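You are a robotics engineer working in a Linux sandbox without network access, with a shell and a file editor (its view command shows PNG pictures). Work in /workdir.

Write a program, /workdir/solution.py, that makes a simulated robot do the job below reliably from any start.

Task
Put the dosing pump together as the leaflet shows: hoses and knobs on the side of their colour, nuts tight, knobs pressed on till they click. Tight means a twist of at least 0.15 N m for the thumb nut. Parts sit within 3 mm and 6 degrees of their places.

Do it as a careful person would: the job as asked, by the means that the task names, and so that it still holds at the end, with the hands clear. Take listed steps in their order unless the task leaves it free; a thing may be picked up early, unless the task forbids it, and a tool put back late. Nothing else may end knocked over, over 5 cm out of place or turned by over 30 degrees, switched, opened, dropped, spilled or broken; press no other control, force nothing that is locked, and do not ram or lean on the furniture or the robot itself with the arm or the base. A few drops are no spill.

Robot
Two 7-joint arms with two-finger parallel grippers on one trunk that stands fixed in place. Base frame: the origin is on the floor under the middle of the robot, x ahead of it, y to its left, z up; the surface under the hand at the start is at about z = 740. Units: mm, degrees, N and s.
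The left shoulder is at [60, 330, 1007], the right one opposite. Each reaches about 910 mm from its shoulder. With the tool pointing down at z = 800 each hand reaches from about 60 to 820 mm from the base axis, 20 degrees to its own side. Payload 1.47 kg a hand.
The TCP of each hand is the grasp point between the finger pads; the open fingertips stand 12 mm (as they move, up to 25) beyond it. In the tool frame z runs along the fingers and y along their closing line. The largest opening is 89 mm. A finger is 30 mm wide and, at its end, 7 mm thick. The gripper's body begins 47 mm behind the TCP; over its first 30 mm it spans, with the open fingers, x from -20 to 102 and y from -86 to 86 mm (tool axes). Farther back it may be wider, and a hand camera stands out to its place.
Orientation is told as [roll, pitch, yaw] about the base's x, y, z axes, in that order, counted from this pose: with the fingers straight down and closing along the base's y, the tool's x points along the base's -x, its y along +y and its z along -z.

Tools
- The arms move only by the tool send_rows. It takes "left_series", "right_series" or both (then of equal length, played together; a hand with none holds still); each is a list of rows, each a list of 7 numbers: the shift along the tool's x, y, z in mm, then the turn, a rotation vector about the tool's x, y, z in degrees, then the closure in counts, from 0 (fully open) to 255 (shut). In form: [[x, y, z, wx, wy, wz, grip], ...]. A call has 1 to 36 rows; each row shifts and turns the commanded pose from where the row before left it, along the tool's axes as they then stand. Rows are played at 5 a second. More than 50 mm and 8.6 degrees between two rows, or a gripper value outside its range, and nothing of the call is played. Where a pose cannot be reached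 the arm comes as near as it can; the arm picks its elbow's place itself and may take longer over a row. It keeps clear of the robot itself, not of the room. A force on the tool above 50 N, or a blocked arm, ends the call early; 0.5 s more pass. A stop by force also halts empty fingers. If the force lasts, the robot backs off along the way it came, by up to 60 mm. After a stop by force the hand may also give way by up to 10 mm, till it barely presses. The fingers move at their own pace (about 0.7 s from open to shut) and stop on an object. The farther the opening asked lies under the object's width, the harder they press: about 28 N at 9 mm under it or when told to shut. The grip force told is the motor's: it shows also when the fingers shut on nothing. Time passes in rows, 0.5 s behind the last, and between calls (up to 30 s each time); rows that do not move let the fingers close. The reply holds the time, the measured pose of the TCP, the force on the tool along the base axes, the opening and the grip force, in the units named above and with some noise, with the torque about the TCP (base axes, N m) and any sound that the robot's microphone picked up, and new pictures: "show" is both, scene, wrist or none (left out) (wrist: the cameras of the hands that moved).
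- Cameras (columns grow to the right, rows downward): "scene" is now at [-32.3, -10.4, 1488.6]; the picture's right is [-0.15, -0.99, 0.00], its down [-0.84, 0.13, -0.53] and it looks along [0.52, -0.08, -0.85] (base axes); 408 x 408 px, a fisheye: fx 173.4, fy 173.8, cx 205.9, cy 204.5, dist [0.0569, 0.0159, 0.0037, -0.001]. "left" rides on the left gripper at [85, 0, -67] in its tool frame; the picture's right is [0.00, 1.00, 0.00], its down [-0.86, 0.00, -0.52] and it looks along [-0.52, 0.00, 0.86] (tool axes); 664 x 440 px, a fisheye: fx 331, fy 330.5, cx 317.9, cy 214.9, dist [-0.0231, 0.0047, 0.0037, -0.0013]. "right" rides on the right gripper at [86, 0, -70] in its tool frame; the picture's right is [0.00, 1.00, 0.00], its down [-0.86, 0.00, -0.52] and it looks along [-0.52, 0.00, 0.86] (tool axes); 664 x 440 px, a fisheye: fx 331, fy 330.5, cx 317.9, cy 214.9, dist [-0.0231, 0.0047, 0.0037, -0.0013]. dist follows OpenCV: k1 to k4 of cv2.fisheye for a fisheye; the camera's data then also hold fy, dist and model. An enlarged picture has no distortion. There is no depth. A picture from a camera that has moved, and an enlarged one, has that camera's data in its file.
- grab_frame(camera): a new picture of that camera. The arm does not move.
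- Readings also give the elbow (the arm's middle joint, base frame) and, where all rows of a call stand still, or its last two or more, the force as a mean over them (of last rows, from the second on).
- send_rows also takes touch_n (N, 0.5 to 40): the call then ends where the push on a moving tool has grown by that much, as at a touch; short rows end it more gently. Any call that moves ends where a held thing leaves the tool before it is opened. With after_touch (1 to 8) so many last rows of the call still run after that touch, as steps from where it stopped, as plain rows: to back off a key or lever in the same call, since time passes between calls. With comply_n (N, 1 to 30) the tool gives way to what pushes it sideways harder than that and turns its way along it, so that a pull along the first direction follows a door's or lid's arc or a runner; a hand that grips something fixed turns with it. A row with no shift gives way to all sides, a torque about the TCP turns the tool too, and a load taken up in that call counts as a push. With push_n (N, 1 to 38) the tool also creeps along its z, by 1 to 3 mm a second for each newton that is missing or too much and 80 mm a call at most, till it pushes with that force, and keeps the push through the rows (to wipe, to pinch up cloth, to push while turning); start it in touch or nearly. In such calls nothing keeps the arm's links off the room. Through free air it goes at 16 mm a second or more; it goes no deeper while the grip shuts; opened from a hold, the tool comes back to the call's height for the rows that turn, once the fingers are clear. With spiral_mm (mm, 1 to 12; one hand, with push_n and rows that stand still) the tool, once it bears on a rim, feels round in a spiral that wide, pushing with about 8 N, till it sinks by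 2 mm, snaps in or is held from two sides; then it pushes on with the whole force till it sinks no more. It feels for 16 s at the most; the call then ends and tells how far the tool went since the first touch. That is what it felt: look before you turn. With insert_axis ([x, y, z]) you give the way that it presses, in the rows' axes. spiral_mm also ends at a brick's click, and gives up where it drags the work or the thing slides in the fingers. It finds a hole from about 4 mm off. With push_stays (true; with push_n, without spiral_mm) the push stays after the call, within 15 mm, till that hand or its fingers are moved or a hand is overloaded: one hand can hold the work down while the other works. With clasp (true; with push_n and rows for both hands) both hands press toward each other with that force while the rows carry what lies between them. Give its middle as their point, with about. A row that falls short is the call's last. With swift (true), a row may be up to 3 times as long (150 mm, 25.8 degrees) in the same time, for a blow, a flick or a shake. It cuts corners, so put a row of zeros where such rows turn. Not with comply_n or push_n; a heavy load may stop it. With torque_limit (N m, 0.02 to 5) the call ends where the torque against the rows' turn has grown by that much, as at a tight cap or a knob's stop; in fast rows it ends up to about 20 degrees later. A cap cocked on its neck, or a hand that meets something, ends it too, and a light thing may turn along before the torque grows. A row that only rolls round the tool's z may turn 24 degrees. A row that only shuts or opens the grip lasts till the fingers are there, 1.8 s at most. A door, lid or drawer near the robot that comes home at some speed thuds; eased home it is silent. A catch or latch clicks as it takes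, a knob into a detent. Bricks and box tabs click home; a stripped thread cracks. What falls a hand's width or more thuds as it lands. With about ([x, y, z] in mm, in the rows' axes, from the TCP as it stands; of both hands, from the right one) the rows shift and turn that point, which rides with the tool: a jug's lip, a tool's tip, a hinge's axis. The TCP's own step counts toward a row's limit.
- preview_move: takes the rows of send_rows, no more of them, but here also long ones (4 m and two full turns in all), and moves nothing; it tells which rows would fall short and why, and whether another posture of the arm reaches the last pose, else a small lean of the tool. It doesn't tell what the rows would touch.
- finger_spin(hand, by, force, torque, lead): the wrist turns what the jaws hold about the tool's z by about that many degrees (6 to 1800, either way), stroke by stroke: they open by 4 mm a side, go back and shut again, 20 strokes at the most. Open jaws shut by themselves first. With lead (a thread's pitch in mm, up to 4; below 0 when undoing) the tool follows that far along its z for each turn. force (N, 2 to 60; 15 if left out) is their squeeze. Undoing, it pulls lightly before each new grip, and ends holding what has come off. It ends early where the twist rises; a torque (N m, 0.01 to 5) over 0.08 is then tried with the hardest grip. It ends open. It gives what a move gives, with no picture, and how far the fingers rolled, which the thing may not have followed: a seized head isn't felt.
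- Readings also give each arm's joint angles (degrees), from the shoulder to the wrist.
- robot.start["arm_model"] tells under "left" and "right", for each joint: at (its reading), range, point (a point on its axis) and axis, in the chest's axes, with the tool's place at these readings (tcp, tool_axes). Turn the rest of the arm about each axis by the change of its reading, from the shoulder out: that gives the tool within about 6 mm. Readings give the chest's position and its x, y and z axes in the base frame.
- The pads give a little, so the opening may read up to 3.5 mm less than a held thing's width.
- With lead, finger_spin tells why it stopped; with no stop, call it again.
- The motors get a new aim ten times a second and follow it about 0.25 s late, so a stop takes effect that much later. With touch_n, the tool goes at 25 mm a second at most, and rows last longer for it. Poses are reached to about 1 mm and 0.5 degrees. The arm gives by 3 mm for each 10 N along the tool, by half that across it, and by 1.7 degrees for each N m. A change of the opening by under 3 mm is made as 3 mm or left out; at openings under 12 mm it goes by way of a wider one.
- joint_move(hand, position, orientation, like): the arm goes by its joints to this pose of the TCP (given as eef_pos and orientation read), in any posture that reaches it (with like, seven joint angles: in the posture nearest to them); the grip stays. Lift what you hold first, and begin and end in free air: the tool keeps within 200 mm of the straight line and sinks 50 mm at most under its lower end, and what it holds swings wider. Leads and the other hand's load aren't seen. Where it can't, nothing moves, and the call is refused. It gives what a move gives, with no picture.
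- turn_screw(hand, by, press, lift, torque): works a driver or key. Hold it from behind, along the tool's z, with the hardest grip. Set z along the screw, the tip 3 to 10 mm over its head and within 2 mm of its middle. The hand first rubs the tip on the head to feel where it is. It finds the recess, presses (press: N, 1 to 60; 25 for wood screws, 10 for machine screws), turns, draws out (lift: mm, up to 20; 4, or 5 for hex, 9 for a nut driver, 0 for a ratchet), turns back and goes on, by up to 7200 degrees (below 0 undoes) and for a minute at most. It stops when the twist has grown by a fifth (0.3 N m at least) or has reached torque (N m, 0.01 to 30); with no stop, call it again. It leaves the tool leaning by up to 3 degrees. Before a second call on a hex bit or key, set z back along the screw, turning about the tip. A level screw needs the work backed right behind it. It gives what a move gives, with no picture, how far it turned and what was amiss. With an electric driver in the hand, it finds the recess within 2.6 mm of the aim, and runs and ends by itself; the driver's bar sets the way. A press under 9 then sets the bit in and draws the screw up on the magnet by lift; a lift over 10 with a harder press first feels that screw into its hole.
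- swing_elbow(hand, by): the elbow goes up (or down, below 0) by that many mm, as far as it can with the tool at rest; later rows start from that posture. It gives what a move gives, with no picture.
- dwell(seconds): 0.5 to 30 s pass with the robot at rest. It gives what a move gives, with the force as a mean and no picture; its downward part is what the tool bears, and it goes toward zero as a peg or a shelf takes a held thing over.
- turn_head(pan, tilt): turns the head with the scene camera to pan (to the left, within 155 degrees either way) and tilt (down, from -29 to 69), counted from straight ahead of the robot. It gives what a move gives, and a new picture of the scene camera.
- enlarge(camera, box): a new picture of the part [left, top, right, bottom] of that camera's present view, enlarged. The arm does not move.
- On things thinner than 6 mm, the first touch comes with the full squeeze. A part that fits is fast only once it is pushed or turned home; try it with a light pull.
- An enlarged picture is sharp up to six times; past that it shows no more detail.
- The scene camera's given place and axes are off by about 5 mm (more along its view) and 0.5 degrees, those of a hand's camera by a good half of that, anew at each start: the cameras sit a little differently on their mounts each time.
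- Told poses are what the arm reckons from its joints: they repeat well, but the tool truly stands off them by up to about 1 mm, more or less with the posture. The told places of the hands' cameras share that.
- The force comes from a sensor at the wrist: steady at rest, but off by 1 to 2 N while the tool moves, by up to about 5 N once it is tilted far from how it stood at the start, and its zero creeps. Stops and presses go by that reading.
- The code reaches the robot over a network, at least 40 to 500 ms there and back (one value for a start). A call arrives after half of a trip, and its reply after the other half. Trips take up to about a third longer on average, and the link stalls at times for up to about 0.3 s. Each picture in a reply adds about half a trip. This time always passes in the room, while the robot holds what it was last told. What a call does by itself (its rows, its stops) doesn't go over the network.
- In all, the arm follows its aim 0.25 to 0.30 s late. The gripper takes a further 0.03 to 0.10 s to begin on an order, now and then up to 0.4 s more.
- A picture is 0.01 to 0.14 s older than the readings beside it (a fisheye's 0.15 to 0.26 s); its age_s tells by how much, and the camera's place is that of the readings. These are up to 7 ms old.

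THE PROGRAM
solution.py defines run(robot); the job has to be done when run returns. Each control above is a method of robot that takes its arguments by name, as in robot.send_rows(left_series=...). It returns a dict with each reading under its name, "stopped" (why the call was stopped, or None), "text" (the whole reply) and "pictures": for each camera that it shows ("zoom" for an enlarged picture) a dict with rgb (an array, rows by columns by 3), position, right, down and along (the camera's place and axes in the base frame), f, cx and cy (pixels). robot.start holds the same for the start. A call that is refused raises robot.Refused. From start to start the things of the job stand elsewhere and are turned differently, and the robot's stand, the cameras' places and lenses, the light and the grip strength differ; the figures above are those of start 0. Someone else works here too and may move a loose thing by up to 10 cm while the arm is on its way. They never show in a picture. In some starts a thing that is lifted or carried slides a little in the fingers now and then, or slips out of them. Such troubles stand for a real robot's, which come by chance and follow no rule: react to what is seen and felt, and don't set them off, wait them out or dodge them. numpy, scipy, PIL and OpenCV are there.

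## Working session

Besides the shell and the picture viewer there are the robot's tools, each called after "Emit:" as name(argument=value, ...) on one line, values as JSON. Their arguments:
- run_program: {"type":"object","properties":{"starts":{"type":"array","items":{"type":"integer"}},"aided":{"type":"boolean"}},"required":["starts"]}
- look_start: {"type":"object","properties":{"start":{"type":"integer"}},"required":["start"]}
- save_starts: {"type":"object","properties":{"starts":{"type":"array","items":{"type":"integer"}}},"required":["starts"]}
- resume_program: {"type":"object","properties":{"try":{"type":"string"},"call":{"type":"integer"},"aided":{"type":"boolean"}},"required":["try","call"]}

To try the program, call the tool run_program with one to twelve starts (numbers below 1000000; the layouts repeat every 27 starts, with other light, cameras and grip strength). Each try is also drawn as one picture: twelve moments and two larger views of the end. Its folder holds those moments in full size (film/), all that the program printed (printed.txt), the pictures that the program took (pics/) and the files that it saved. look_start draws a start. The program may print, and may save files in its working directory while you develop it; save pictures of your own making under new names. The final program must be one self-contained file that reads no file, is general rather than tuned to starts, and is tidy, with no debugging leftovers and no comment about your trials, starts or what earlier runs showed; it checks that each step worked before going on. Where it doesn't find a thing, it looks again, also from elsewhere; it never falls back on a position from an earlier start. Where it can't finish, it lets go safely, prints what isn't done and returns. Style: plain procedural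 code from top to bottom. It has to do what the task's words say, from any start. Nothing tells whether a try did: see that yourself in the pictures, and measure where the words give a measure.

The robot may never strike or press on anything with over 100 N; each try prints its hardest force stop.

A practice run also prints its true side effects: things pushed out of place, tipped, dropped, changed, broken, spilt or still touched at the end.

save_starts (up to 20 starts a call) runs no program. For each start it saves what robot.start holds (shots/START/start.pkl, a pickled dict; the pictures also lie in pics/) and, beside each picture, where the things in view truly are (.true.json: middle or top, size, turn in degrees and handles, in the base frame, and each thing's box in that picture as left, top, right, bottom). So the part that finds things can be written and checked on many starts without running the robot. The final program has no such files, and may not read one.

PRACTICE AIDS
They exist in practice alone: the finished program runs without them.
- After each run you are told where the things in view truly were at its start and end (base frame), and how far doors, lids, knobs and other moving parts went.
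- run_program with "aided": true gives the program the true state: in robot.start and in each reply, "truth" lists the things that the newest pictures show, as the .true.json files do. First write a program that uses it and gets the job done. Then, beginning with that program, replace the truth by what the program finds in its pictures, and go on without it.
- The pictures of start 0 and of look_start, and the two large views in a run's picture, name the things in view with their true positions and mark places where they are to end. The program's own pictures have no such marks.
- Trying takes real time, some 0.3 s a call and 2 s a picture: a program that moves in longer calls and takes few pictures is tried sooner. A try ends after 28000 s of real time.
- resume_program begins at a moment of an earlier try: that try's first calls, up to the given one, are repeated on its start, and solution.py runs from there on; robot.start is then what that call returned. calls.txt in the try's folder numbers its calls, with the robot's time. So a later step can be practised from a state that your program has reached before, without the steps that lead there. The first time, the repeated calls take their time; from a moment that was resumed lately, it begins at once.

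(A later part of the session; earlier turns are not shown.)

```bash
cd /workdir; ls -la . src dev runs | head -120; cat src/a_head.py src/b_shapes.py
```

```text
.:
total 5884
drwxr-xr-x  9 agent agent    4096 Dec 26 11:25 .
drwxr-xr-x 22 root  root     4096 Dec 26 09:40 ..
drwxr-xr-x  2 agent agent    4096 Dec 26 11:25 dev
drwxr-xr-x  4 agent agent    4096 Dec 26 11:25 old1
drwxr-xr-x  2 agent agent    4096 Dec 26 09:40 pics
drwxr-xr-x 37 agent agent    4096 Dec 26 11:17 runs
drwxr-xr-x 32 agent agent    4096 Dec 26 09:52 shots
-rw-r--r--  1 agent agent   32939 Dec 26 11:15 solution.py
drwxr-xr-x  2 agent agent    4096 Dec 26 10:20 src
drwxr-xr-x  3 agent agent    4096 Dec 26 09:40 start0
-rw-r--r--  1 agent agent     699 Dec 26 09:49 tab.py
-rw-r--r--  1 agent agent  438975 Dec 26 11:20 v.png
-rw-r--r--  1 agent agent 2639102 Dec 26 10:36 v1.png
-rw-r--r--  1 agent agent 2859247 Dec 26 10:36 v2.png

dev:
total 116
drwxr-xr-x 2 agent agent 4096 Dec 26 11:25 .
drwxr-xr-x 9 agent agent 4096 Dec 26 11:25 ..
-rw-r--r-- 1 agent agent 1100 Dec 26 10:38 aid.py
-rw-r--r-- 1 agent agent 2456 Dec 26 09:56 base.py
-rw-r--r-- 1 agent agent 1350 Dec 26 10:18 c1.py
-rw-r--r-- 1 agent agent  476 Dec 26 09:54 e1.py
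-rw-r--r-- 1 agent agent 1435 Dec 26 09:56 e2.py
-rw-r--r-- 1 agent agent 1443 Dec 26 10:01 e3.py
-rw-r--r-- 1 agent agent  915 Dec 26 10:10 e4.py
-rw-r--r-- 1 agent agent 1750 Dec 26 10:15 e5.py
-rw-r--r-- 1 agent agent 1972 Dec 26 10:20 e6.py
-rw-r--r-- 1 agent agent 2701 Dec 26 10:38 e7.py
-rw-r--r-- 1 agent agent 2640 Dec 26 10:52 e8.py
-rw-r--r-- 1 agent agent 1245 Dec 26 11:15 e9.py
-rw-r--r-- 1 agent agent 2326 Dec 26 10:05 f1.py
-rw-r--r-- 1 agent agent 1273 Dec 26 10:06 f2.py
-rw-r--r-- 1 agent agent 2419 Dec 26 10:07 f3.py
-rw-r--r-- 1 agent agent 4753 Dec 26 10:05 fit0.py
-rw-r--r-- 1 agent agent 1301 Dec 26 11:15 hooks.py
-rw-r--r-- 1 agent agent 1251 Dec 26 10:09 lay.py
-rw-r--r-- 1 agent agent  692 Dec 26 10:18 lib.py
-rw-r--r-- 1 agent agent  730 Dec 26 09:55 mont.py
-rw-r--r-- 1 agent agent 1125 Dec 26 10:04 ortho.py
-rw-r--r-- 1 agent agent  787 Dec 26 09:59 show.py
-rw-r--r-- 1 agent agent 2249 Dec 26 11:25 t1.py
-rw-r--r-- 1 agent agent  723 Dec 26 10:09 tops.py
-rw-r--r-- 1 agent agent 2208 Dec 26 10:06 x1.pkl
-rw-r--r-- 1 agent agent 2432 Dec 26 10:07 x2.pkl

runs:
total 148
drwxr-xr-x 37 agent agent 4096 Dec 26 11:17 .
drwxr-xr-x  9 agent agent 4096 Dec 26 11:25 ..
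drwxr-xr-x  3 agent agent 4096 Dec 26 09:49 002_start1
drwxr-xr-x  4 agent agent 4096 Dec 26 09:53 004_start0
drwxr-xr-x  4 agent agent 4096 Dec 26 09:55 005_start0
drwxr-xr-x  4 agent agent 4096 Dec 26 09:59 006_start0
drwxr-xr-x  4 agent agent 4096 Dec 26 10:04 007_start0
drwxr-xr-x  4 agent agent 4096 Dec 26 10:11 008_start12
drwxr-xr-x  4 agent agent 4096 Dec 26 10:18 009_start5
drwxr-xr-x  5 agent agent 4096 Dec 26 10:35 010_start5
drwxr-xr-x  5 agent agent 4096 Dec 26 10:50 011_start11
drwxr-xr-x  5 agent agent 4096 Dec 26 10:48 011_start16
drwxr-xr-x  5 agent agent 4096 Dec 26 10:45 011_start4
drwxr-xr-x  4 agent agent 4096 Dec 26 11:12 012_start0
drwxr-xr-x  4 agent agent 4096 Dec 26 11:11 012_start11
drwxr-xr-x  4 agent agent 4096 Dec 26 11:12 012_start13
drwxr-xr-x  4 agent agent 4096 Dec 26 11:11 012_start14
drwxr-xr-x  4 agent agent 4096 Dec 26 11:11 012_start16
drwxr-xr-x  4 agent agent 4096 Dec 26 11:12 012_start20
drwxr-xr-x  4 agent agent 4096 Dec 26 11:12 012_start21
drwxr-xr-x  4 agent agent 4096 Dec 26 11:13 012_start24
drwxr-xr-x  4 agent agent 4096 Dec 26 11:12 012_start3
drwxr-xr-x  4 agent agent 4096 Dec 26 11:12 012_start31
drwxr-xr-x  4 agent agent 4096 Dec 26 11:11 012_start38
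drwxr-xr-x  4 agent agent 4096 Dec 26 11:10 012_start4
drwxr-xr-x  4 agent agent 4096 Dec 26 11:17 013_start12
drwxr-xr-x  4 agent agent 4096 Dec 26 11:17 013_start15
drwxr-xr-x  4 agent agent 4096 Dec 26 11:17 013_start18
drwxr-xr-x  4 agent agent 4096 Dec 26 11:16 013_start19
drwxr-xr-x  4 agent agent 4096 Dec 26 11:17 013_start22
drwxr-xr-x  4 agent agent 4096 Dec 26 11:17 013_start25
drwxr-xr-x  4 agent agent 4096 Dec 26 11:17 013_start28
drwxr-xr-x  4 agent agent 4096 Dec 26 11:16 013_start29
drwxr-xr-x  4 agent agent 4096 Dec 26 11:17 013_start33
drwxr-xr-x  4 agent agent 4096 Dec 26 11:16 013_start36
drwxr-xr-x  4 agent agent 4096 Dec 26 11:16 013_start7
drwxr-xr-x  4 agent agent 4096 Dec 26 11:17 013_start8

src:
total 52
drwxr-xr-x 2 agent agent  4096 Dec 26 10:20 .
drwxr-xr-x 9 agent agent  4096 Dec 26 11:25 ..
-rw-r--r-- 1 agent agent  2075 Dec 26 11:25 a_head.py
-rw-r--r-- 1 agent agent  6768 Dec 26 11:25 b_shapes.py
-rw-r--r-- 1 agent agent  4707 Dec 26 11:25 c_motion.py
-rw-r--r-- 1 agent agent 11111 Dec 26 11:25 d_vision.py
-rw-r--r-- 1 agent agent  3756 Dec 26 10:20 f_plan.py
-rw-r--r-- 1 agent agent  7841 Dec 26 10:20 g_steps.py
"""Assembles the twin dosing pump: rotors, rollers, hoses, covers, thumb nuts, knobs.

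Poses are 4 x 4 matrices in the base frame (mm). A part's frame has its origin in the middle of
its underside; the pump's frame has its origin in the middle of its deck, with x toward the blue
side and y toward the pump heads. Things are spotted by their colours and then measured by fitting
the outline of their shape to enlarged pictures of the hand cameras.
"""
from types import SimpleNamespace

import cv2
import numpy as np
from scipy.ndimage import gaussian_filter1d, map_coordinates
from scipy.optimize import linear_sum_assignment
from scipy.spatial.transform import Rotation

HANDS = ("left", "right")
TABLE = 740.0
TRAY = TABLE + 4
DECK = TABLE + 52
LOOK_Z = 900.0
TRAVEL_Z = 935.0
MAX_STRETCH = 640.0
MAX_TWIST = 160.0
NUT_TORQUE = 0.22
FINGERS_DOWN = np.diag([-1.0, 1.0, -1.0, 1.0])

job = SimpleNamespace()


class Trouble(Exception):
    """The job cannot go on; the text says why."""


# ---------------------------------------------------------------- poses

def shift(x=0.0, y=0.0, z=0.0):
    pose = np.eye(4)
    pose[:3, 3] = x, y, z
    return pose


def turn(x=0.0, y=0.0, z=0.0):
    pose = np.eye(4)
    pose[:3, :3] = cv2.Rodrigues(np.radians([x, y, z]))[0]
    return pose


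def nudge(six):
    return shift(*six[:3]) @ turn(*six[3:])


def inverse(pose):
    return np.linalg.inv(pose)


def apply(pose, points):
    return np.asarray(points, float) @ pose[:3, :3].T + pose[:3, 3]


def rotvec(pose):
    return Rotation.from_matrix(pose[:3, :3]).as_rotvec(degrees=True)


def heading(vector):
    return np.degrees(np.arctan2(vector[1], vector[0]))


def apart(pose, other):
    """The level distance between two poses."""
    return float(np.linalg.norm(pose[:2, 3] - other[:2, 3]))


def level(pose):
    """The upright pose at the same place and with the same heading."""
    return shift(*pose[:3, 3]) @ turn(z=heading(pose[:3, 0]))


def raised(pose, by):
    return shift(z=by) @ pose


def at_height(pose, z):
    return raised(pose, z - pose[2, 3])


# ---------------------------------------------------------------- shapes
# A shape is a list of convex solids: (corners, colour, layer). A solid hides the outline of
# those on its own or a lower layer; one without a colour only hides.

SIDE = {"yellow": -1, "blue": 1}
HEAD = {colour: shift(60 * side, 30, 0) for colour, side in SIDE.items()}
SOCKET = {colour: shift(60 * side, -10, 0) for colour, side in SIDE.items()}
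KNOB_SHAFT = {colour: shift(27 * side, -62, 0) for colour, side in SIDE.items()}


def box(x0, x1, y0, y1, z0, z1):
    return np.array([[x, y, z] for x in (x0, x1) for y in (y0, y1) for z in (z0, z1)], float)


def lathe(profile, x=0.0, y=0.0, sides=40):
    a = np.arange(sides) * 2 * np.pi / sides
    return np.vstack([np.c_[x + r * np.cos(a), y + r * np.sin(a), np.full(sides, z)] for r, z in profile])


def horseshoe(radius, legs, z, count=17):
    """Points along a half circle on the +y side, with straight legs toward -y."""
    a = np.linspace(0, np.pi, count)
    arc = np.c_[radius * np.cos(a), radius * np.sin(a)]
    return np.c_[np.vstack([[radius, -legs], arc, [-radius, -legs]]), np.full(count + 2, z)]


def wall(inner, outer, legs, z0, z1, colour):
    rims = np.stack([horseshoe(r, legs, z) for r in (inner, outer) for z in (z0, z1)], 1)
    return [(np.vstack(pair), colour, 0) for pair in zip(rims, rims[1:])]


def placed(shape, pose):
    return [(apply(pose, corners), colour, layer) for corners, colour, layer in shape]


def as_hider(shape, layer):
    return [(corners, None, layer) for corners, colour, _ in shape if colour != "clear"]


def corners_of(shape, pose):
    return apply(pose, np.vstack([solid[0] for solid in shape]))


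def pump_shape():
    shape = []
    for colour, side in SIDE.items():
        frame = [box(-34.4, 34.4, y, y + 1.8, 0, 5.7) for y in (-8.4, 6.6)]
        frame += [box(x, x + 1.8, -8.4, 8.4, 0, 5.7) for x in (-34.4, 32.6)]
        shaft = [(box(-3, 3, -6, 6, 0, 18), None, 1), (lathe([(2.8, 18), (2.8, 43)], sides=16), None, 1),
                 (lathe([(2.8, 43), (2.8, 51), (1.8, 52)], sides=16), "edge", 3)]
        shape += placed([(corners, colour, 0) for corners in frame], SOCKET[colour])
        shape += placed(wall(32.1, 35, 29.8, 0, 9.5, "dark") + shaft, HEAD[colour])
        shape += placed([(lathe([(3, 0), (3, 9.8), (2, 10.8)], sides=16), "edge", 1)], KNOB_SHAFT[colour])
        shape.append((box(48 * side, 106 * side, -72, -56, 0, 0), colour, 0))
    return shape


def part_shape(kind, colour):
    if kind == "rotor":
        shape = [(lathe([(21.5, 0), (21.5, 3)], sides=64), "red", 0), (box(-6, 6, -9, 9, 3, 23.8), "red", 0),
                 (box(-3.4, 3.4, -6.4, 6.4, 23.8, 23.8), "dark", 1)]
        for x in (-14, 14):
            shape += [(lathe([(2.5, 3), (2.5, 17)], x, sides=12), None, 0),
                      (lathe([(2.5, 17), (1.5, 18)], x, sides=20), "steel", 1)]
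        return shape
    if kind == "roller":
        return [(lathe([(7.5, 0), (7.5, 17.4), (7, 17.9)]), "white", 0), (lathe([(2.95, 16.7)]), "dark", 1)]
    if kind == "hose":
        barbs = [(box(x - 4, x + 4, -20, -6, 8, 16), None, 0) for x in (-27, 27)]
        loop = placed(wall(22, 32, 34, 2, 16, None), shift(y=40))
        return [(box(-32.5, 32.5, -6, 6, 0, 24), colour, 0)] + barbs + loop
    if kind == "cover":
        plate = np.vstack([horseshoe(38.5, 29, z, 33) for z in (27.5, 29.5)])
        return [(plate, "clear", 0), (lathe([(10, 29.5), (10, 41.5), (9.5, 42)]), "black", 1)]
    if kind == "nut":
        return [(lathe([(12, 0), (12, 12.4), (11.5, 12.9)]), "black", 0), (lathe([(3.3, 12.4)]), "dark", 1)]
    return [(lathe([(10.5, 0), (10.5, 16), (9.2, 17.7)]), colour, 0)]


def finger_length(opening):
    """How far the fingertips stand beyond the TCP."""
    return float(np.interp(opening, [0, 20, 30, 47, 68, 89], [24.8, 25.0, 24.6, 23.2, 19.4, 12.2]))


def finger_shape(opening):
    tip, half = finger_length(opening), opening / 2
    shape = [(box(-20, 32, -45, 45, -70, -47), None, 9)]
    for side in (-1, 1):
        pad = box(-15.5, 15.5, half * side, (half + 8) * side, tip - 30, tip)
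        root = box(-15.5, 15.5, half * side, (half + 22) * side, tip - 60, tip - 30)
        shape.append((np.vstack([pad, root]), None, 9))
    return shape


def patch(x0, x1, y0, y1, z, step=1.5):
    return np.array([[x, y, z] for x in np.arange(x0, x1 + 0.1, step) for y in np.arange(y0, y1 + 0.1, step)])


def ring(inner, outer, z):
    points = patch(-outer, outer, -outer, outer, z)
    radius = np.hypot(points[:, 0], points[:, 1])
    return points[(inner <= radius) & (radius <= outer)]


def border(corners, step=3.0):
    """Points along the closed line through the corners."""
    sides = zip(corners, np.roll(corners, -1, 0))
    return np.vstack([np.linspace(a, b, int(np.linalg.norm(b - a) / step) + 1, endpoint=False) for a, b in sides])


def rectangle(x, y, z):
    return border(np.array([[x, y, z], [-x, y, z], [-x, -y, z], [x, -y, z]], float))


def tops(shape):
    """Points along the upper rims of the solids."""
    rims = [cv2.convexHull(corners[:, :2].astype(np.float32))[:, 0] for corners, _, _ in shape]
    return np.vstack([border(np.c_[rim, np.full(len(rim), solid[0][:, 2].max())]) for rim, solid in zip(rims, shape)])


def marks(kind, colour):
    """What a thing looks like from above: (colour, weight, points that should or should not show it)."""
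    if kind == "pump":
        labels = [(hue, 0.3, patch(-26, 26, -5, 5, 0) + [77 * side, -64, 0]) for hue, side in SIDE.items()]
        frames = [(hue, 0.4, apply(SOCKET[hue], rectangle(33, 7, 5))) for hue in SIDE]
        return labels + frames + [(hue, -0.3, rectangle(45, 70, 0) + [-60 * side, 0, 0]) for hue, side in SIDE.items()]
    if kind == "tray":
        return [("brown", 1, rectangle(122, 112, 4)), ("brown", -1, rectangle(138, 128, 4))]
    if kind == "rotor":
        pins = np.vstack([ring(0, 1.5, 18) + [x, 0, 0] for x in (-14, 14)])
        return [("red", 1, ring(10, 19, 3)), ("red", -1, ring(26, 30, 3)), ("red", -0.3, pins), ("white", 0.2, pins)]
    if kind == "roller":
        return [("white", 1, ring(4.5, 6.5, 18)), ("white", -1, ring(14, 17, 9))]
    if kind == "hose":
        return [(colour, 0.7, patch(-30, 30, -3, 3, 24)), (colour, -1, rectangle(42, 22, 12)),
                ("beige", 0.4, border(horseshoe(27, 30, 12)) + [0, 40, 0])]
    if kind == "cover":
        return [("black", 0.5, ring(5, 8, 42)), ("grey", 0.8, border(horseshoe(34, 25, 29))),
                ("grey", -0.8, border(horseshoe(46, 35, 20))), ("black", -0.5, ring(22, 25, 36))]
    if kind == "nut":
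        return [("black", 1, ring(5, 10, 13)), ("black", -1.5, ring(17, 20, 6))]
    return [(colour, 1, ring(0, 8, 18)), (colour, -3, ring(18, 21, 9))]
```

```bash
cd /workdir; cat src/c_motion.py src/d_vision.py
```

```text
# ---------------------------------------------------------------- moving

def call(tool, **arguments):
    reply = getattr(job.robot, tool)(**arguments)
    if "left_eef_pos" in reply:
        job.reply = reply
    job.heard += [row for row in reply["text"].splitlines() if row.startswith("heard")]
    return reply


def reading(hand, name):
    return np.array(job.reply[f"{hand}_{name}"], float)


def tool_pose(hand):
    pose = shift(*reading(hand, "eef_pos"))
    pose[:3, :3] = Rotation.from_euler("xyz", reading(hand, "orientation"), degrees=True).as_matrix()
    return pose @ FINGERS_DOWN


def arm_figures(hand, pose):
    """The distance from the shoulder to the wrist, and the last joint's angle, at this tool pose."""
    x, y, z = (job.shoulder[hand] - pose[:3, 3]) @ pose[:3, :3] + [0, 0, 247]
    return np.hypot(np.hypot(x, y) - 76, z), heading([-x, -y])


def reaches(hand, pose):
    stretch, twist = arm_figures(hand, pose)
    return 230 < stretch < MAX_STRETCH and abs(twist) < MAX_TWIST


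def within_reach(hand, pose):
    """The pose, drawn toward the shoulder as far as it takes to reach it."""
    inward = job.shoulder[hand][:2] - pose[:2, 3]
    while arm_figures(hand, pose)[0] > MAX_STRETCH:
        pose = shift(*(3 * inward / np.linalg.norm(inward))) @ pose
    return pose


def outward_pose(hand, place, twist=0.0):
    """The tool pointing down at the place, its camera on the side away from the shoulder."""
    return shift(*place) @ turn(z=heading(np.array(place) - job.shoulder[hand]) + 180 + twist) @ FINGERS_DOWN


def plain_posture(hand, pose):
    """Joint angles for the pose with the elbow upright."""
    wrist = apply(pose, [0, 0, -247]) - job.shoulder[hand]
    out, up = np.hypot(*wrist[:2]) - 76, wrist[2]
    span = min(np.hypot(out, up), 645)
    upper, fore = 297.7, 351.2
    at_shoulder = np.degrees(np.arccos((upper ** 2 + span ** 2 - fore ** 2) / (2 * upper * span)))
    at_elbow = np.degrees(np.arccos((upper ** 2 + fore ** 2 - span ** 2) / (2 * upper * fore)))
    second = heading([up, out]) - at_shoulder - 10.2
    fourth = 202.9 - at_elbow
    mirror = 1 if hand == "right" else -1
    last = -mirror * arm_figures(hand, pose)[1]
    return [float(angle) for angle in (mirror * heading(wrist), second, 0, fourth, 0, 180 - second - fourth, last)]


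def send(hand, rows, **options):
    rows = [[float(value) for value in row] + [job.closure[hand]] for row in rows]
    return call("send_rows", **{f"{hand}_series": rows}, **options)


def line(hand, pose, step=30.0, settle=0, **options):
    """Moves the tool straight to the pose, by `step` mm a row; tells whether it got there unstopped."""
    start = job.aim[hand]
    change = inverse(start) @ pose
    way, spin = change[:3, 3], rotvec(change)
    count = int(np.ceil(max(np.linalg.norm(way) / step, np.linalg.norm(spin) / 8, 1)))
    rows = [[*(way @ turn(*spin * i / count)[:3, :3] / count), *spin / count] for i in range(count)]
    rows += [[0] * 6] * settle
    for first in range(0, len(rows), 36):
        reply = send(hand, rows[first:first + 36], **options)
        if reply["stopped"]:
            done = (inverse(start) @ tool_pose(hand))[:3, 3] @ way / max(way @ way, 1e-9)
            on_line = "row's line" in reply["text"]
            job.aim[hand] = start @ shift(*way * done) @ turn(*spin * done) if on_line else tool_pose(hand)
            return False
    job.aim[hand] = pose
    return True


def rise(hand):
    """Takes the tool up to the height at which it travels."""
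    for _ in range(2):
        if job.aim[hand][2, 3] < TRAVEL_Z - 15:
            line(hand, within_reach(hand, at_height(job.aim[hand], TRAVEL_Z)))


def jump(hand, pose):
    """Moves through free air by the joints, into the plain posture."""
    pose = within_reach(hand, pose)
    angles = Rotation.from_matrix((pose @ FINGERS_DOWN)[:3, :3]).as_euler("xyz", degrees=True)
    try:
        reply = call("joint_move", hand=hand, position=pose[:3, 3].tolist(), orientation=angles.tolist(),
                     like=plain_posture(hand, pose))
        job.aim[hand] = tool_pose(hand) if reply["stopped"] else pose
    except job.robot.Refused:
        line(hand, pose)


def park(hand):
    if not job.parked[hand]:
        rise(hand)
        jump(hand, outward_pose(hand, job.shoulder[hand] + [300, 170 if hand == "left" else -170, -10]))
        job.parked[hand] = True


def take_turn(hand):
    """Gets the other arm out of the way, and this one up."""
    park("left" if hand == "right" else "right")
    job.parked[hand] = False
    rise(hand)


def set_fingers(hand, opening):
    job.closure[hand] = int(np.clip(round((88.8 - opening) / 0.3484), 0, 255))
    send(hand, [[0] * 6])


# ---------------------------------------------------------------- cameras

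def camera_pose(picture):
    pose = shift(*picture["position"])
    axes = np.array([picture["right"], picture["down"], picture["along"]]).T
    pose[:3, :3] = Rotation.from_matrix(axes).as_matrix()
    return pose


def project(lens, points):
    """The pixels of points given in the camera's frame."""
    x, y, z = np.moveaxis(points, -1, 0)
    if "dist" not in lens:
        z = np.maximum(z, 1.0)
        return np.stack([lens["cx"] + lens["f"] * x / z, lens["cy"] + lens["f"] * y / z], -1)
    radius = np.maximum(np.hypot(x, y), 1e-9)
    angle = np.arctan2(radius, z)
    scale = angle * np.polyval([*lens["dist"][::-1], 1], angle ** 2) / radius
    return np.stack([lens["cx"] + lens["f"] * scale * x, lens["cy"] + lens["fy"] * scale * y], -1)


def eye(view):
    return view.told @ job.mount_error[view.camera]


def enlarge(camera, frame):
    """A view of this part of the camera's picture. A camera's first view, which shows mostly the
    grey table, also sets its white balance."""
    picture = call("enlarge", camera=camera, box=[int(edge) for edge in frame])["pictures"]["zoom"]
    rgb = picture["rgb"].astype(np.float32)
    if camera not in job.balance:
        smooth = cv2.GaussianBlur(rgb, (0, 0), 2) + 1
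        job.balance[camera] = np.median(smooth[..., 1:2] / smooth, axis=(0, 1))
    view = SimpleNamespace(camera=camera, lens=picture, told=camera_pose(picture), rgb=rgb * job.balance[camera],
                           planes={}, hiders=[])
    if camera in HANDS:
        view.tool = view.told @ inverse(job.mount[camera])
        view.hiders = placed(finger_shape(float(reading(camera, "opening"))), view.tool)
    return view


def zoom(camera, points, margin=8.0):
    """An enlarged view that takes in the points."""
    lens = job.lens[camera]
    pose = tool_pose(camera) @ job.mount[camera] if camera in HANDS else camera_pose(lens)
    seen = apply(inverse(pose @ job.mount_error[camera]), points)
    pixels = project(lens, seen)
    height, width = lens["rgb"].shape[:2]
    half = np.ptp(pixels, axis=0).max() / 2 + margin * lens["f"] / np.linalg.norm(seen, axis=1).min()
    half = int(np.clip(half, width / 12, height / 2))
    x, y = np.clip((pixels.min(0) + pixels.max(0)) / 2, half, [width - half, height - half]).astype(int)
    return enlarge(camera, [x - half, y - half, x + half, y + half])


# ---------------------------------------------------------------- spotting things by their colours

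def ramp(values, low, high):
    return np.clip((values - low) / (high - low), 0, 1)


def colour_maps(view, middle, axis, z):
    """For a grid of places at height z: how much each of them shows each colour (0 to 1)."""
    x, y = np.meshgrid(middle[0] + axis, middle[1] + axis, indexing="ij")
    seen = apply(inverse(eye(view)), np.dstack([x, y, np.full_like(x, z)]))
    pixels = project(view.lens, seen).astype(np.float32)
    cell = axis[1] - axis[0]
    smooth = cv2.GaussianBlur(view.rgb, (0, 0), 0.35 * cell * view.lens["f"] / max(np.median(seen[..., 2]), 50))
    beyond = np.median(smooth[::8, ::8], axis=(0, 1)).tolist()
    red, green, blue = cv2.split(np.log(cv2.remap(smooth, pixels, None, cv2.INTER_LINEAR, borderValue=beyond) + 4))
    redness, blueness, light = red - green, blue - green, (red + green + blue) / 3
    light -= cv2.medianBlur((light * 44).astype(np.uint8), 2 * int(45 / cell) + 1) / 44
    maps = {"red": ramp(redness, 0.45, 0.8), "yellow": ramp(-blueness, 0.45, 0.75), "blue": ramp(blueness, 0.15, 0.4),
            "grey": 1 - ramp(np.hypot(redness, blueness), 0.12, 0.25)}
    maps["brown"] = ramp(redness - blueness, 0.15, 0.3) * (1 - maps["yellow"]) * (1 - maps["red"])
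    maps["beige"] = maps["brown"] * ramp(light, 0.15, 0.4)
    maps["white"] = maps["grey"] * ramp(light, 0.15, 0.45)
    maps["black"] = maps["grey"] * ramp(-light, 0.1, 0.35)
    return maps


def spot(view, thing, around, radius, angles):
    """The best places for the thing within `radius` of a pose and at its height: [(score, pose)]."""
    cell = 3.0 if thing.kind in ("pump", "tray") else 1.5
    size = int(max(np.linalg.norm(points[:, :2], axis=1).max() for _, _, points in thing.marks) / cell) + 1
    axis = np.arange(-int(radius / cell) - size, int(radius / cell) + size + 1) * cell
    heights = {points[0, 2] for _, _, points in thing.marks}
    maps = {z: colour_maps(view, around[:2, 3], axis, around[2, 3] + z) for z in heights}
    scores = np.zeros((len(angles), len(axis), len(axis)), np.float32)
    for score, angle in zip(scores, angles):
        for colour, weight, points in thing.marks:
            kernel = np.zeros((2 * size + 1, 2 * size + 1), np.float32)
            cells = np.round(apply(turn(z=angle), points)[:, :2] / cell).astype(int) + size
            np.add.at(kernel, tuple(cells.T), weight / len(points))
            score += cv2.filter2D(maps[points[0, 2]][colour].astype(np.float32), -1, kernel)
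    best, found = scores.max(0), []
    best[np.hypot(axis[:, None], axis) > radius] = 0
    while best.max() > 0.35 and len(found) < 6:
        i, j = np.unravel_index(best.argmax(), best.shape)
        pose = shift(*around[:3, 3]) @ shift(axis[i], axis[j]) @ turn(z=angles[scores[:, i, j].argmax()])
        found.append((float(best[i, j]), pose))
        best[np.hypot(axis[:, None] - axis[i], axis - axis[j]) < 0.8 * size * cell] = 0
    return found


# ---------------------------------------------------------------- fitting outlines

def colour_plane(view, colour):
    """A picture in which things of this colour are bright."""
    if colour not in view.planes:
        red, green, blue = cv2.split(cv2.GaussianBlur(view.rgb, (0, 0), 1.0))
        grey = (red + green + blue) / 3
        view.planes[colour] = {
            "blue": blue - red, "yellow": red - blue, "red": red - 2 * green, "steel": blue - 0.6 * red,
            "white": blue, "dark": -grey, "edge": grey, "clear": blue - 0.6 * red,
            "black": -grey - 2 * np.abs(red - blue)}[colour]
    return view.planes[colour]


def outline(view, shape, pose, gap=5.0):
    """Points on the visible outline: in the shape's frame, with their outward normals in the picture."""
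    to_camera = inverse(eye(view))
    hulls = []
    for corners, colour, layer in placed(shape, to_camera @ pose) + placed(view.hiders, to_camera):
        if corners[:, 2].min() < 5:
            continue
        pixels = project(view.lens, corners)
        order = cv2.convexHull(pixels.astype(np.float32), returnPoints=False)[:, 0]
        sides = np.roll(pixels[order], -1, 0) - pixels[order]
        lengths = np.linalg.norm(sides, axis=1) + 1e-9
        normals = sides[:, ::-1] * [1, -1] / lengths[:, None]
        hulls.append((corners[order], pixels[order], lengths, normals, colour, layer))
    size = np.array(view.rgb.shape[1::-1])
    found = []
    for index, (corners, pixels, lengths, normals, colour, layer) in enumerate(hulls):
        if colour is None:
            continue
        ends = np.r_[0, np.cumsum(lengths)]
        along = np.arange(gap / 2, ends[-1], gap)
        side = np.searchsorted(ends, along, "right") - 1
        share = ((along - ends[side]) / lengths[side])[:, None]
        points = corners[side] * (1 - share) + np.roll(corners, -1, 0)[side] * share
        outside = project(view.lens, points) + 3 * normals[side]
        keep = np.all((outside > 10) & (outside < size - 10), axis=1)
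        for other, (_, rim, _, facing, _, its_layer) in enumerate(hulls):
            if other != index and its_layer >= layer and keep.any():
                keep &= (outside @ facing.T - (rim * facing).sum(1)).max(1) > (0.5 if its_layer < 9 else 4)
        if keep.any():
            found.append((apply(inverse(to_camera @ pose), points[keep]), normals[side][keep], colour))
    return found


def edge_offsets(view, colour, pixels, normals, span):
    """How far along each normal the strongest edge of the colour lies (NaN where there is none)."""
    steps = np.arange(-span - 1, span + 1.01, 0.5)
    places = pixels[:, None] + steps[:, None] * normals[:, None]
    profile = map_coordinates(colour_plane(view, colour), [places[..., 1], places[..., 0]], order=1, mode="nearest")
    slope = -2 * gaussian_filter1d(profile, 1.5, axis=1, order=1, mode="nearest")
    if colour == "edge":
        slope = np.abs(slope)
    best = slope[:, 1:-1].argmax(1) + 1
    before, peak, after = (slope[np.arange(len(best)), best + i] for i in (-1, 0, 1))
    offsets = steps[best] + np.clip((before - after) / np.minimum(before - 2 * peak + after, -1e-6), -2, 2) / 4
    return np.where((peak > 1.0) & (np.abs(offsets) < span), offsets, np.nan)


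def match_edges(view, shape, pose, reach):
    """Outline points, their normals, and the pixels of the edges found within `reach` mm of them."""
    to_camera = inverse(eye(view)) @ pose
    matches = [(np.zeros((0, 3)), np.zeros((0, 2)), np.zeros((0, 2)))]
    for points, normals, colour in outline(view, shape, pose):
        seen = apply(to_camera, points)
        pixels = project(view.lens, seen)
        span = max(3.0, round(max(reach, 0.6) * view.lens["f"] / seen[:, 2].mean()))
        matches.append((points, normals, pixels + edge_offsets(view, colour, pixels, normals, span)[:, None] * normals))
    return [np.concatenate(column) for column in zip(*matches)]


def misses(view, matches, pose, mount_change=np.eye(4)):
    points, normals, edges = matches
    pixels = project(view.lens, apply(inverse(eye(view) @ mount_change) @ pose, points))
    return ((pixels - edges) * normals).sum(1)


def robust_solve(errors, values, spread, softness):
    """Gauss-Newton with a Cauchy loss; `spread` is how far each value may be expected from zero."""
    free = np.flatnonzero(spread)
    for _ in range(4):
        now = errors(values)
        valid = np.isfinite(now)
        slopes = np.array([errors(values + 1e-3 * np.eye(len(values))[i]) - now for i in free]).T[valid] / 1e-3
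        weighted = slopes.T / (1 + (now[valid] / softness) ** 2)
        prior = 1 / spread[free] ** 2
        values[free] -= np.linalg.solve(weighted @ slopes + np.diag(prior), weighted @ now[valid] + prior * values[free])
    return values


def fit(view, shape, guess, spread, reach=3.0, frame=np.eye(4)):
    """The pose near `guess` at which the shape's outline lies on the picture's edges, and the
    share of the outline that does. `spread` (mm, degrees) is along the axes of `guess @ frame`."""
    def pose_at(values):
        return guess @ frame @ nudge(values) @ inverse(frame)

    values = np.zeros(6)
    for share in (1, 0.6, 0.3, 0.15, 0):
        matches = match_edges(view, shape, pose_at(values), reach * share)
        if len(matches[0]) < 20:
            return guess, 0.0
        values = robust_solve(lambda v: misses(view, matches, pose_at(v)), values, np.array(spread, float), 0.6 + 4 * share)
    tolerance = max(1.2, 0.35 * view.lens["f"] / np.linalg.norm(guess[:3, 3] - view.told[:3, 3]))
    return pose_at(values), float(np.mean(np.abs(misses(view, matches, pose_at(values))) < tolerance))
```

```bash
cd /workdir; cat src/f_plan.py src/g_steps.py
```

```text
# ---------------------------------------------------------------- choosing a grip

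ALL_ROUND = range(0, 360, 20)
# width: between the pads; tip: the fingertips' height on the part; entry: how far above its seat
# the part first meets what takes it; spins: turns that leave the part looking the same.
KINDS = {
    "rotor": SimpleNamespace(width=18, tip=10, entry=52, spins=(0, 180), headings=(0, 180), tilts=(0, 10, 20)),
    "roller": SimpleNamespace(width=15, tip=9, entry=21, spins=ALL_ROUND, headings=(0, 180), tilts=(0, 10)),
    "hose": SimpleNamespace(width=12, tip=11, entry=6, spins=(0,), headings=(0, 90, 180, 270), tilts=(0, 8, 16)),
    "cover": SimpleNamespace(width=20, tip=31.5, entry=25, spins=(0,), headings=ALL_ROUND, tilts=(0, 8, 16)),
    "nut": SimpleNamespace(width=24, tip=3, entry=10, spins=ALL_ROUND, headings=ALL_ROUND, tilts=(0,)),
    "knob": SimpleNamespace(width=22, tip=5, entry=11, spins=ALL_ROUND, headings=ALL_ROUND, tilts=(0, 10, 20)),
}


def grips(kind):
    """The ways to hold a part: (cost, the tool's pose in the part's frame, the width between the pads)."""
    spec = KINDS[kind]
    for angle in spec.headings:
        for tilt in spec.tilts:
            by_ends = kind == "hose" and angle % 180 == 90
            width = 65 if by_ends else spec.width
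            # A roller is held near the fingers' edge, so that they pass the rotor's hub.
            aside = -8.5 if kind == "roller" else 0
            cost = tilt / 5 + 2 * by_ends + (kind == "roller" and angle == 180)
            height = spec.tip + 10 * np.sin(np.radians(tilt))
            yield cost, (shift(aside, 0, height) @ turn(z=angle) @ turn(y=tilt)
                         @ shift(z=finger_length(width)) @ FINGERS_DOWN), width


def obstacles(but):
    """Points on the pump and on the loose parts that the hand has to miss."""
    deck = [[x, y, 0] for x in np.linspace(-115, 115, 12) for y in np.linspace(-80, 80, 9)]
    heads = [apply(HEAD[colour], lathe([(12, 55), (39, 30)], sides=12)) for colour in SIDE]
    points = [apply(job.pump, np.vstack([deck, *heads]))]
    points += [corners_of(part.shape, part.pose)[::5] for part in job.loose if part is not but]
    return np.vstack(points)


def clearance(tool, opening, points):
    """The least gap between the points and the space that the hand sweeps on its way in."""
    x, y, z = apply(inverse(tool), points).T
    tip = finger_length(opening)
    gaps = [np.maximum.reduce([x0 - x, x - x1, np.abs(y) - half, z - depth]) for x0, x1, half, depth in (
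        (-15, 15, opening / 2 + 9, tip), (-15, 15, opening / 2 + 45, tip - 30), (-40, 105, 60, -47))]
    return float(np.min(gaps))


def choose_grip(part, goal, hands=HANDS):
    """The easiest way to take the part and to hold it at the goal, or None."""
    spec, points, best = KINDS[part.kind], obstacles(part), None
    for hand in hands:
        for cost, grip, width in grips(part.kind):
            if not reaches(hand, raised(goal, spec.entry + 15) @ grip):
                continue
            stretch, twist = arm_figures(hand, goal @ grip)
            cost += (twist / 100) ** 2 + max(stretch - 600, 0) / 15
            for spin in spec.spins:
                tool = part.pose @ turn(z=spin) @ grip
                stretch, twist = arm_figures(hand, tool)
                total = cost + (twist / 100) ** 2 + max(stretch - 600, 0) / 15
                if reaches(hand, tool) and (best is None or total < best.cost):
                    gap = clearance(tool, width + 14, points)
                    total += max(8 - gap, 0)
                    if gap > 0 and (best is None or total < best.cost):
                        best = SimpleNamespace(cost=total, hand=hand, grip=grip, spin=spin, width=width)
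    return best


# ---------------------------------------------------------------- measuring

def outward_pose(hand, place, twist=0.0):
    """The tool pointing down at the place, its camera on the side away from the shoulder."""
    return shift(*place) @ turn(z=heading(np.array(place) - job.shoulder[hand]) + 180 + twist) @ FINGERS_DOWN


def park(hand):
    if not job.parked[hand]:
        rise(hand)
        jump(hand, outward_pose(hand, job.shoulder[hand] + [300, 170 if hand == "left" else -170, -10]))
        job.parked[hand] = True


def take_turn(hand):
    """Gets the other arm out of the way."""
    park("left" if hand == "right" else "right")
    job.parked[hand] = False


def calibrate(hand):
    """Finds how the hand's camera really sits, from views of the pump with the hand turned."""
    take_turn(hand)
    middle = within_reach(hand, outward_pose(hand, [*job.pump[:2, 3], 900]))[:3, 3]
    inward = (job.shoulder[hand] - middle) * [1, 1, 0]
    tools, pumps = [], []
    for back, twist in ((0, -120), (0, 0), (0, 120), (60, 40)):
        jump(hand, outward_pose(hand, middle + back * inward / np.linalg.norm(inward), twist))
        call("dwell", seconds=0.5)
        view = zoom(hand, corners_of(job.pump_shape, job.pump))
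        pump, _ = fit(view, job.pump_shape, job.pump, [5, 5, 5, 0.3, 0.3, 2], 8)
        pump, share = fit(view, job.pump_shape, pump, [5, 5, 5, 1, 1, 2], 1)
        if share > 0.5:
            tools.append(view.tool)
            pumps.append(pump)

    def errors(values):
        offs = [inverse(job.pump @ nudge(values[6:])) @ tool @ nudge(values[:6]) @ inverse(tool) @ pump
                for tool, pump in zip(tools, pumps)]
        return np.concatenate([np.r_[off[:3, 3] / 0.15, rotvec(off) / 0.1] for off in offs])

    values = np.zeros(12)
    for softness in (100, 3):
        values = robust_solve(errors, values, np.array([3, 3, 3, 0.3, 0.3, 0.3, 20, 20, 0.3, 0.1, 0.1, 5]), softness)
    job.mount_error[hand] = inverse(job.mount[hand]) @ nudge(values[:6]) @ job.mount[hand] @ job.mount_error[hand]
    job.pump = level(job.pump @ nudge(values[6:] * [1, 1, 0, 0, 0, 1]))
    note("calib", hand, np.round(values, 2), np.abs(errors(values)).max())


def fitted_covers():
    """What the parts already on the pump hide of it, in the pump's frame."""
    shape = []
    for part in job.fitted:
        shape += as_cover(placed([solid for solid in part.shape if solid[1] != "clear"], part.seat))
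    return shape


def sight_pump(hand, around, covers=()):
    """Measures the pump near a place on it."""
    view = zoom(hand, apply(job.pump @ around, box(-40, 40, -50, 40, 0, 25)))
    view.covers += covers
    shape = job.pump_shape + fitted_covers()
    pump, share = fit(view, shape, job.pump, [3, 3, 1, 0.15, 0.15, 1.5], 3, around)
    note("pump", np.round((inverse(job.pump @ around) @ pump @ around)[:3, 3], 2), np.round(rotvec(inverse(job.pump) @ pump), 2), share)
    job.pump = level(pump @ around @ shift(z=25)) @ shift(z=-25) @ inverse(around)
    return view


def sight_held(hand, part, hold):
    """Measures how the part sits in the fingers."""
    view = zoom(hand, corners_of(part.shape, tool_pose(hand) @ hold))
    pose, share = fit(view, part.shape, view.tool @ hold, [2, 0.5, 2, 0.2, 2, 0.2], 2, inverse(hold) @ shift(z=18))
    change = inverse(view.tool @ hold) @ pose
    note("held", part.kind, np.round((inverse(view.tool) @ pose)[:3, 3] - hold[:3, 3], 2), np.round(rotvec(change), 2), share)
    return inverse(view.tool) @ pose


# ---------------------------------------------------------------- handling

def pick(part, way):
    hand = way.hand
    take_turn(hand)
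    job.closure[hand] = closure_for(way.width + 14)
    part.pose = part.pose @ turn(z=way.spin)
    tool = part.pose @ way.grip
    above = raised(tool @ shift(x=-45), 0)
    above[2, 3] = 900
    rise(hand)
    jump(hand, within_reach(hand, above))
    send(hand, [[0] * 6])
    view = zoom(hand, corners_of(part.shape, part.pose))
    spin = 5 if len(KINDS[part.kind].spins) < 3 else 0
    pose, share = fit(view, part.shape, part.pose, [5, 5, 0.3, 0, 0, spin], 4)
    note("part", part.kind, np.round(pose[:3, 3], 1), np.round(rotvec(pose), 1), share)
    part.pose = pose
    tool = pose @ way.grip
    line(hand, within_reach(hand, raised(tool, 895 - tool[2, 3])))
    line(hand, within_reach(hand, raised(tool, 30)), step=25)
    line(hand, tool, step=5, touch_n=6)
    send(hand, [[0] * 6])
    hold = inverse(tool_pose(hand)) @ pose
    hold = shift(y=-hold[1, 3]) @ hold
    opening = set_fingers(hand, 0)
    note("grip", opening, reading(hand, "gripper_force"), reading(hand, "wrist_force"))
    line(hand, within_reach(hand, raised(tool, 30)), step=15)
    job.loose.remove(part)
    return hold


def bring(hand, part, hold, seat, around):
    """Carries the part over its seat and lines it up."""
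    spec = KINDS[part.kind]
    travel(hand, within_reach(hand, raised(job.pump @ seat, spec.entry + 15) @ inverse(hold)))
    sight_held(hand, part, hold)
    sight_pump(hand, around, as_cover(placed([s for s in part.shape if s[1] != "clear"], tool_pose(hand) @ hold)))
    line(hand, raised(job.pump @ seat, spec.entry + 3) @ inverse(hold), step=5, settle=1)
    return hold


def height_over(hand, hold, seat):
    return (inverse(job.pump @ seat) @ tool_pose(hand) @ hold)[2, 3]


def lower(hand, hold, seat, height, force=8.0, step=2.0):
    done = line(hand, raised(job.pump @ seat, height) @ inverse(hold), step=step, touch_n=force)
    note("lower", height, done, np.round((inverse(job.pump @ seat) @ tool_pose(hand) @ hold)[:3, 3], 2), reading(hand, "wrist_force"), reading(hand, "wrist_torque"), [l for l in job.reply["text"].split("\n") if "sound" in l or "heard" in l])
    return done


def let_go(hand, width):
    set_fingers(hand, width + 8)
    pose = job.aim[hand]
    line(hand, within_reach(hand, raised(pose, 20)), step=10)
    rise(hand)


def check_seat(hand, part, around):
    tool = job.aim[hand].copy()
    tool[:3, 3] = (job.pump @ part.seat)[:3, 3]
    tool = tool @ shift(x=-25)
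    tool[2, 3] = 895
    line(hand, within_reach(hand, tool), settle=2)
    view = sight_pump(hand, around, as_cover(placed([s for s in part.shape if s[1] != "clear"], job.pump @ part.seat)))
    view.covers = []
    spin = 5 if len(KINDS[part.kind].spins) < 3 else 0
    pose, share = fit(view, part.shape, job.pump @ part.seat, [1, 1, 3, 1, 1, spin], 3)
    off = inverse(job.pump @ part.seat) @ pose
    note("seat", part.kind, np.round(off[:3, 3], 2), np.round(rotvec(off), 2), share)
    if part.kind == "rotor":
        part.seat = level(inverse(job.pump) @ pose)


def install(part, seat, around):
    way = choose_grip(part, job.pump @ seat)
    note("== install", part.kind, part.colour, way.hand, way.spin, np.round(rotvec(way.grip @ FINGERS_DOWN)), round(way.cost, 1))
    hand = way.hand
    hold = pick(part, way)
    hold = bring(hand, part, hold, seat, around)
    if part.kind == "rotor":
        lower(hand, hold, seat, 44)
        lower(hand, hold, seat, 12)
        lower(hand, hold, seat, -3, step=1.5)
    elif part.kind == "nut":
        lower(hand, hold, seat, 0, force=4, step=1)
        for _ in range(4):
            reply = call("finger_spin", hand=hand, by=1800, force=15, torque=0.2, lead=1.0)
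            note(reply["text"].split("\n")[-3:], reply["stopped"], height_over(hand, hold, seat), reading(hand, "opening"))
            if height_over(hand, hold, seat) < 1 or reply["stopped"]:
                break
        job.aim[hand] = tool_pose(hand)
    elif part.kind == "knob":
        lower(hand, hold, seat, 0, step=1)
        lower(hand, hold, seat, -10, force=30, step=1)
    else:
        lower(hand, hold, seat, -3, step=1.5)
    let_go(hand, way.width)
    part.seat = seat
    check_seat(hand, part, around)
    job.fitted.append(part)
```

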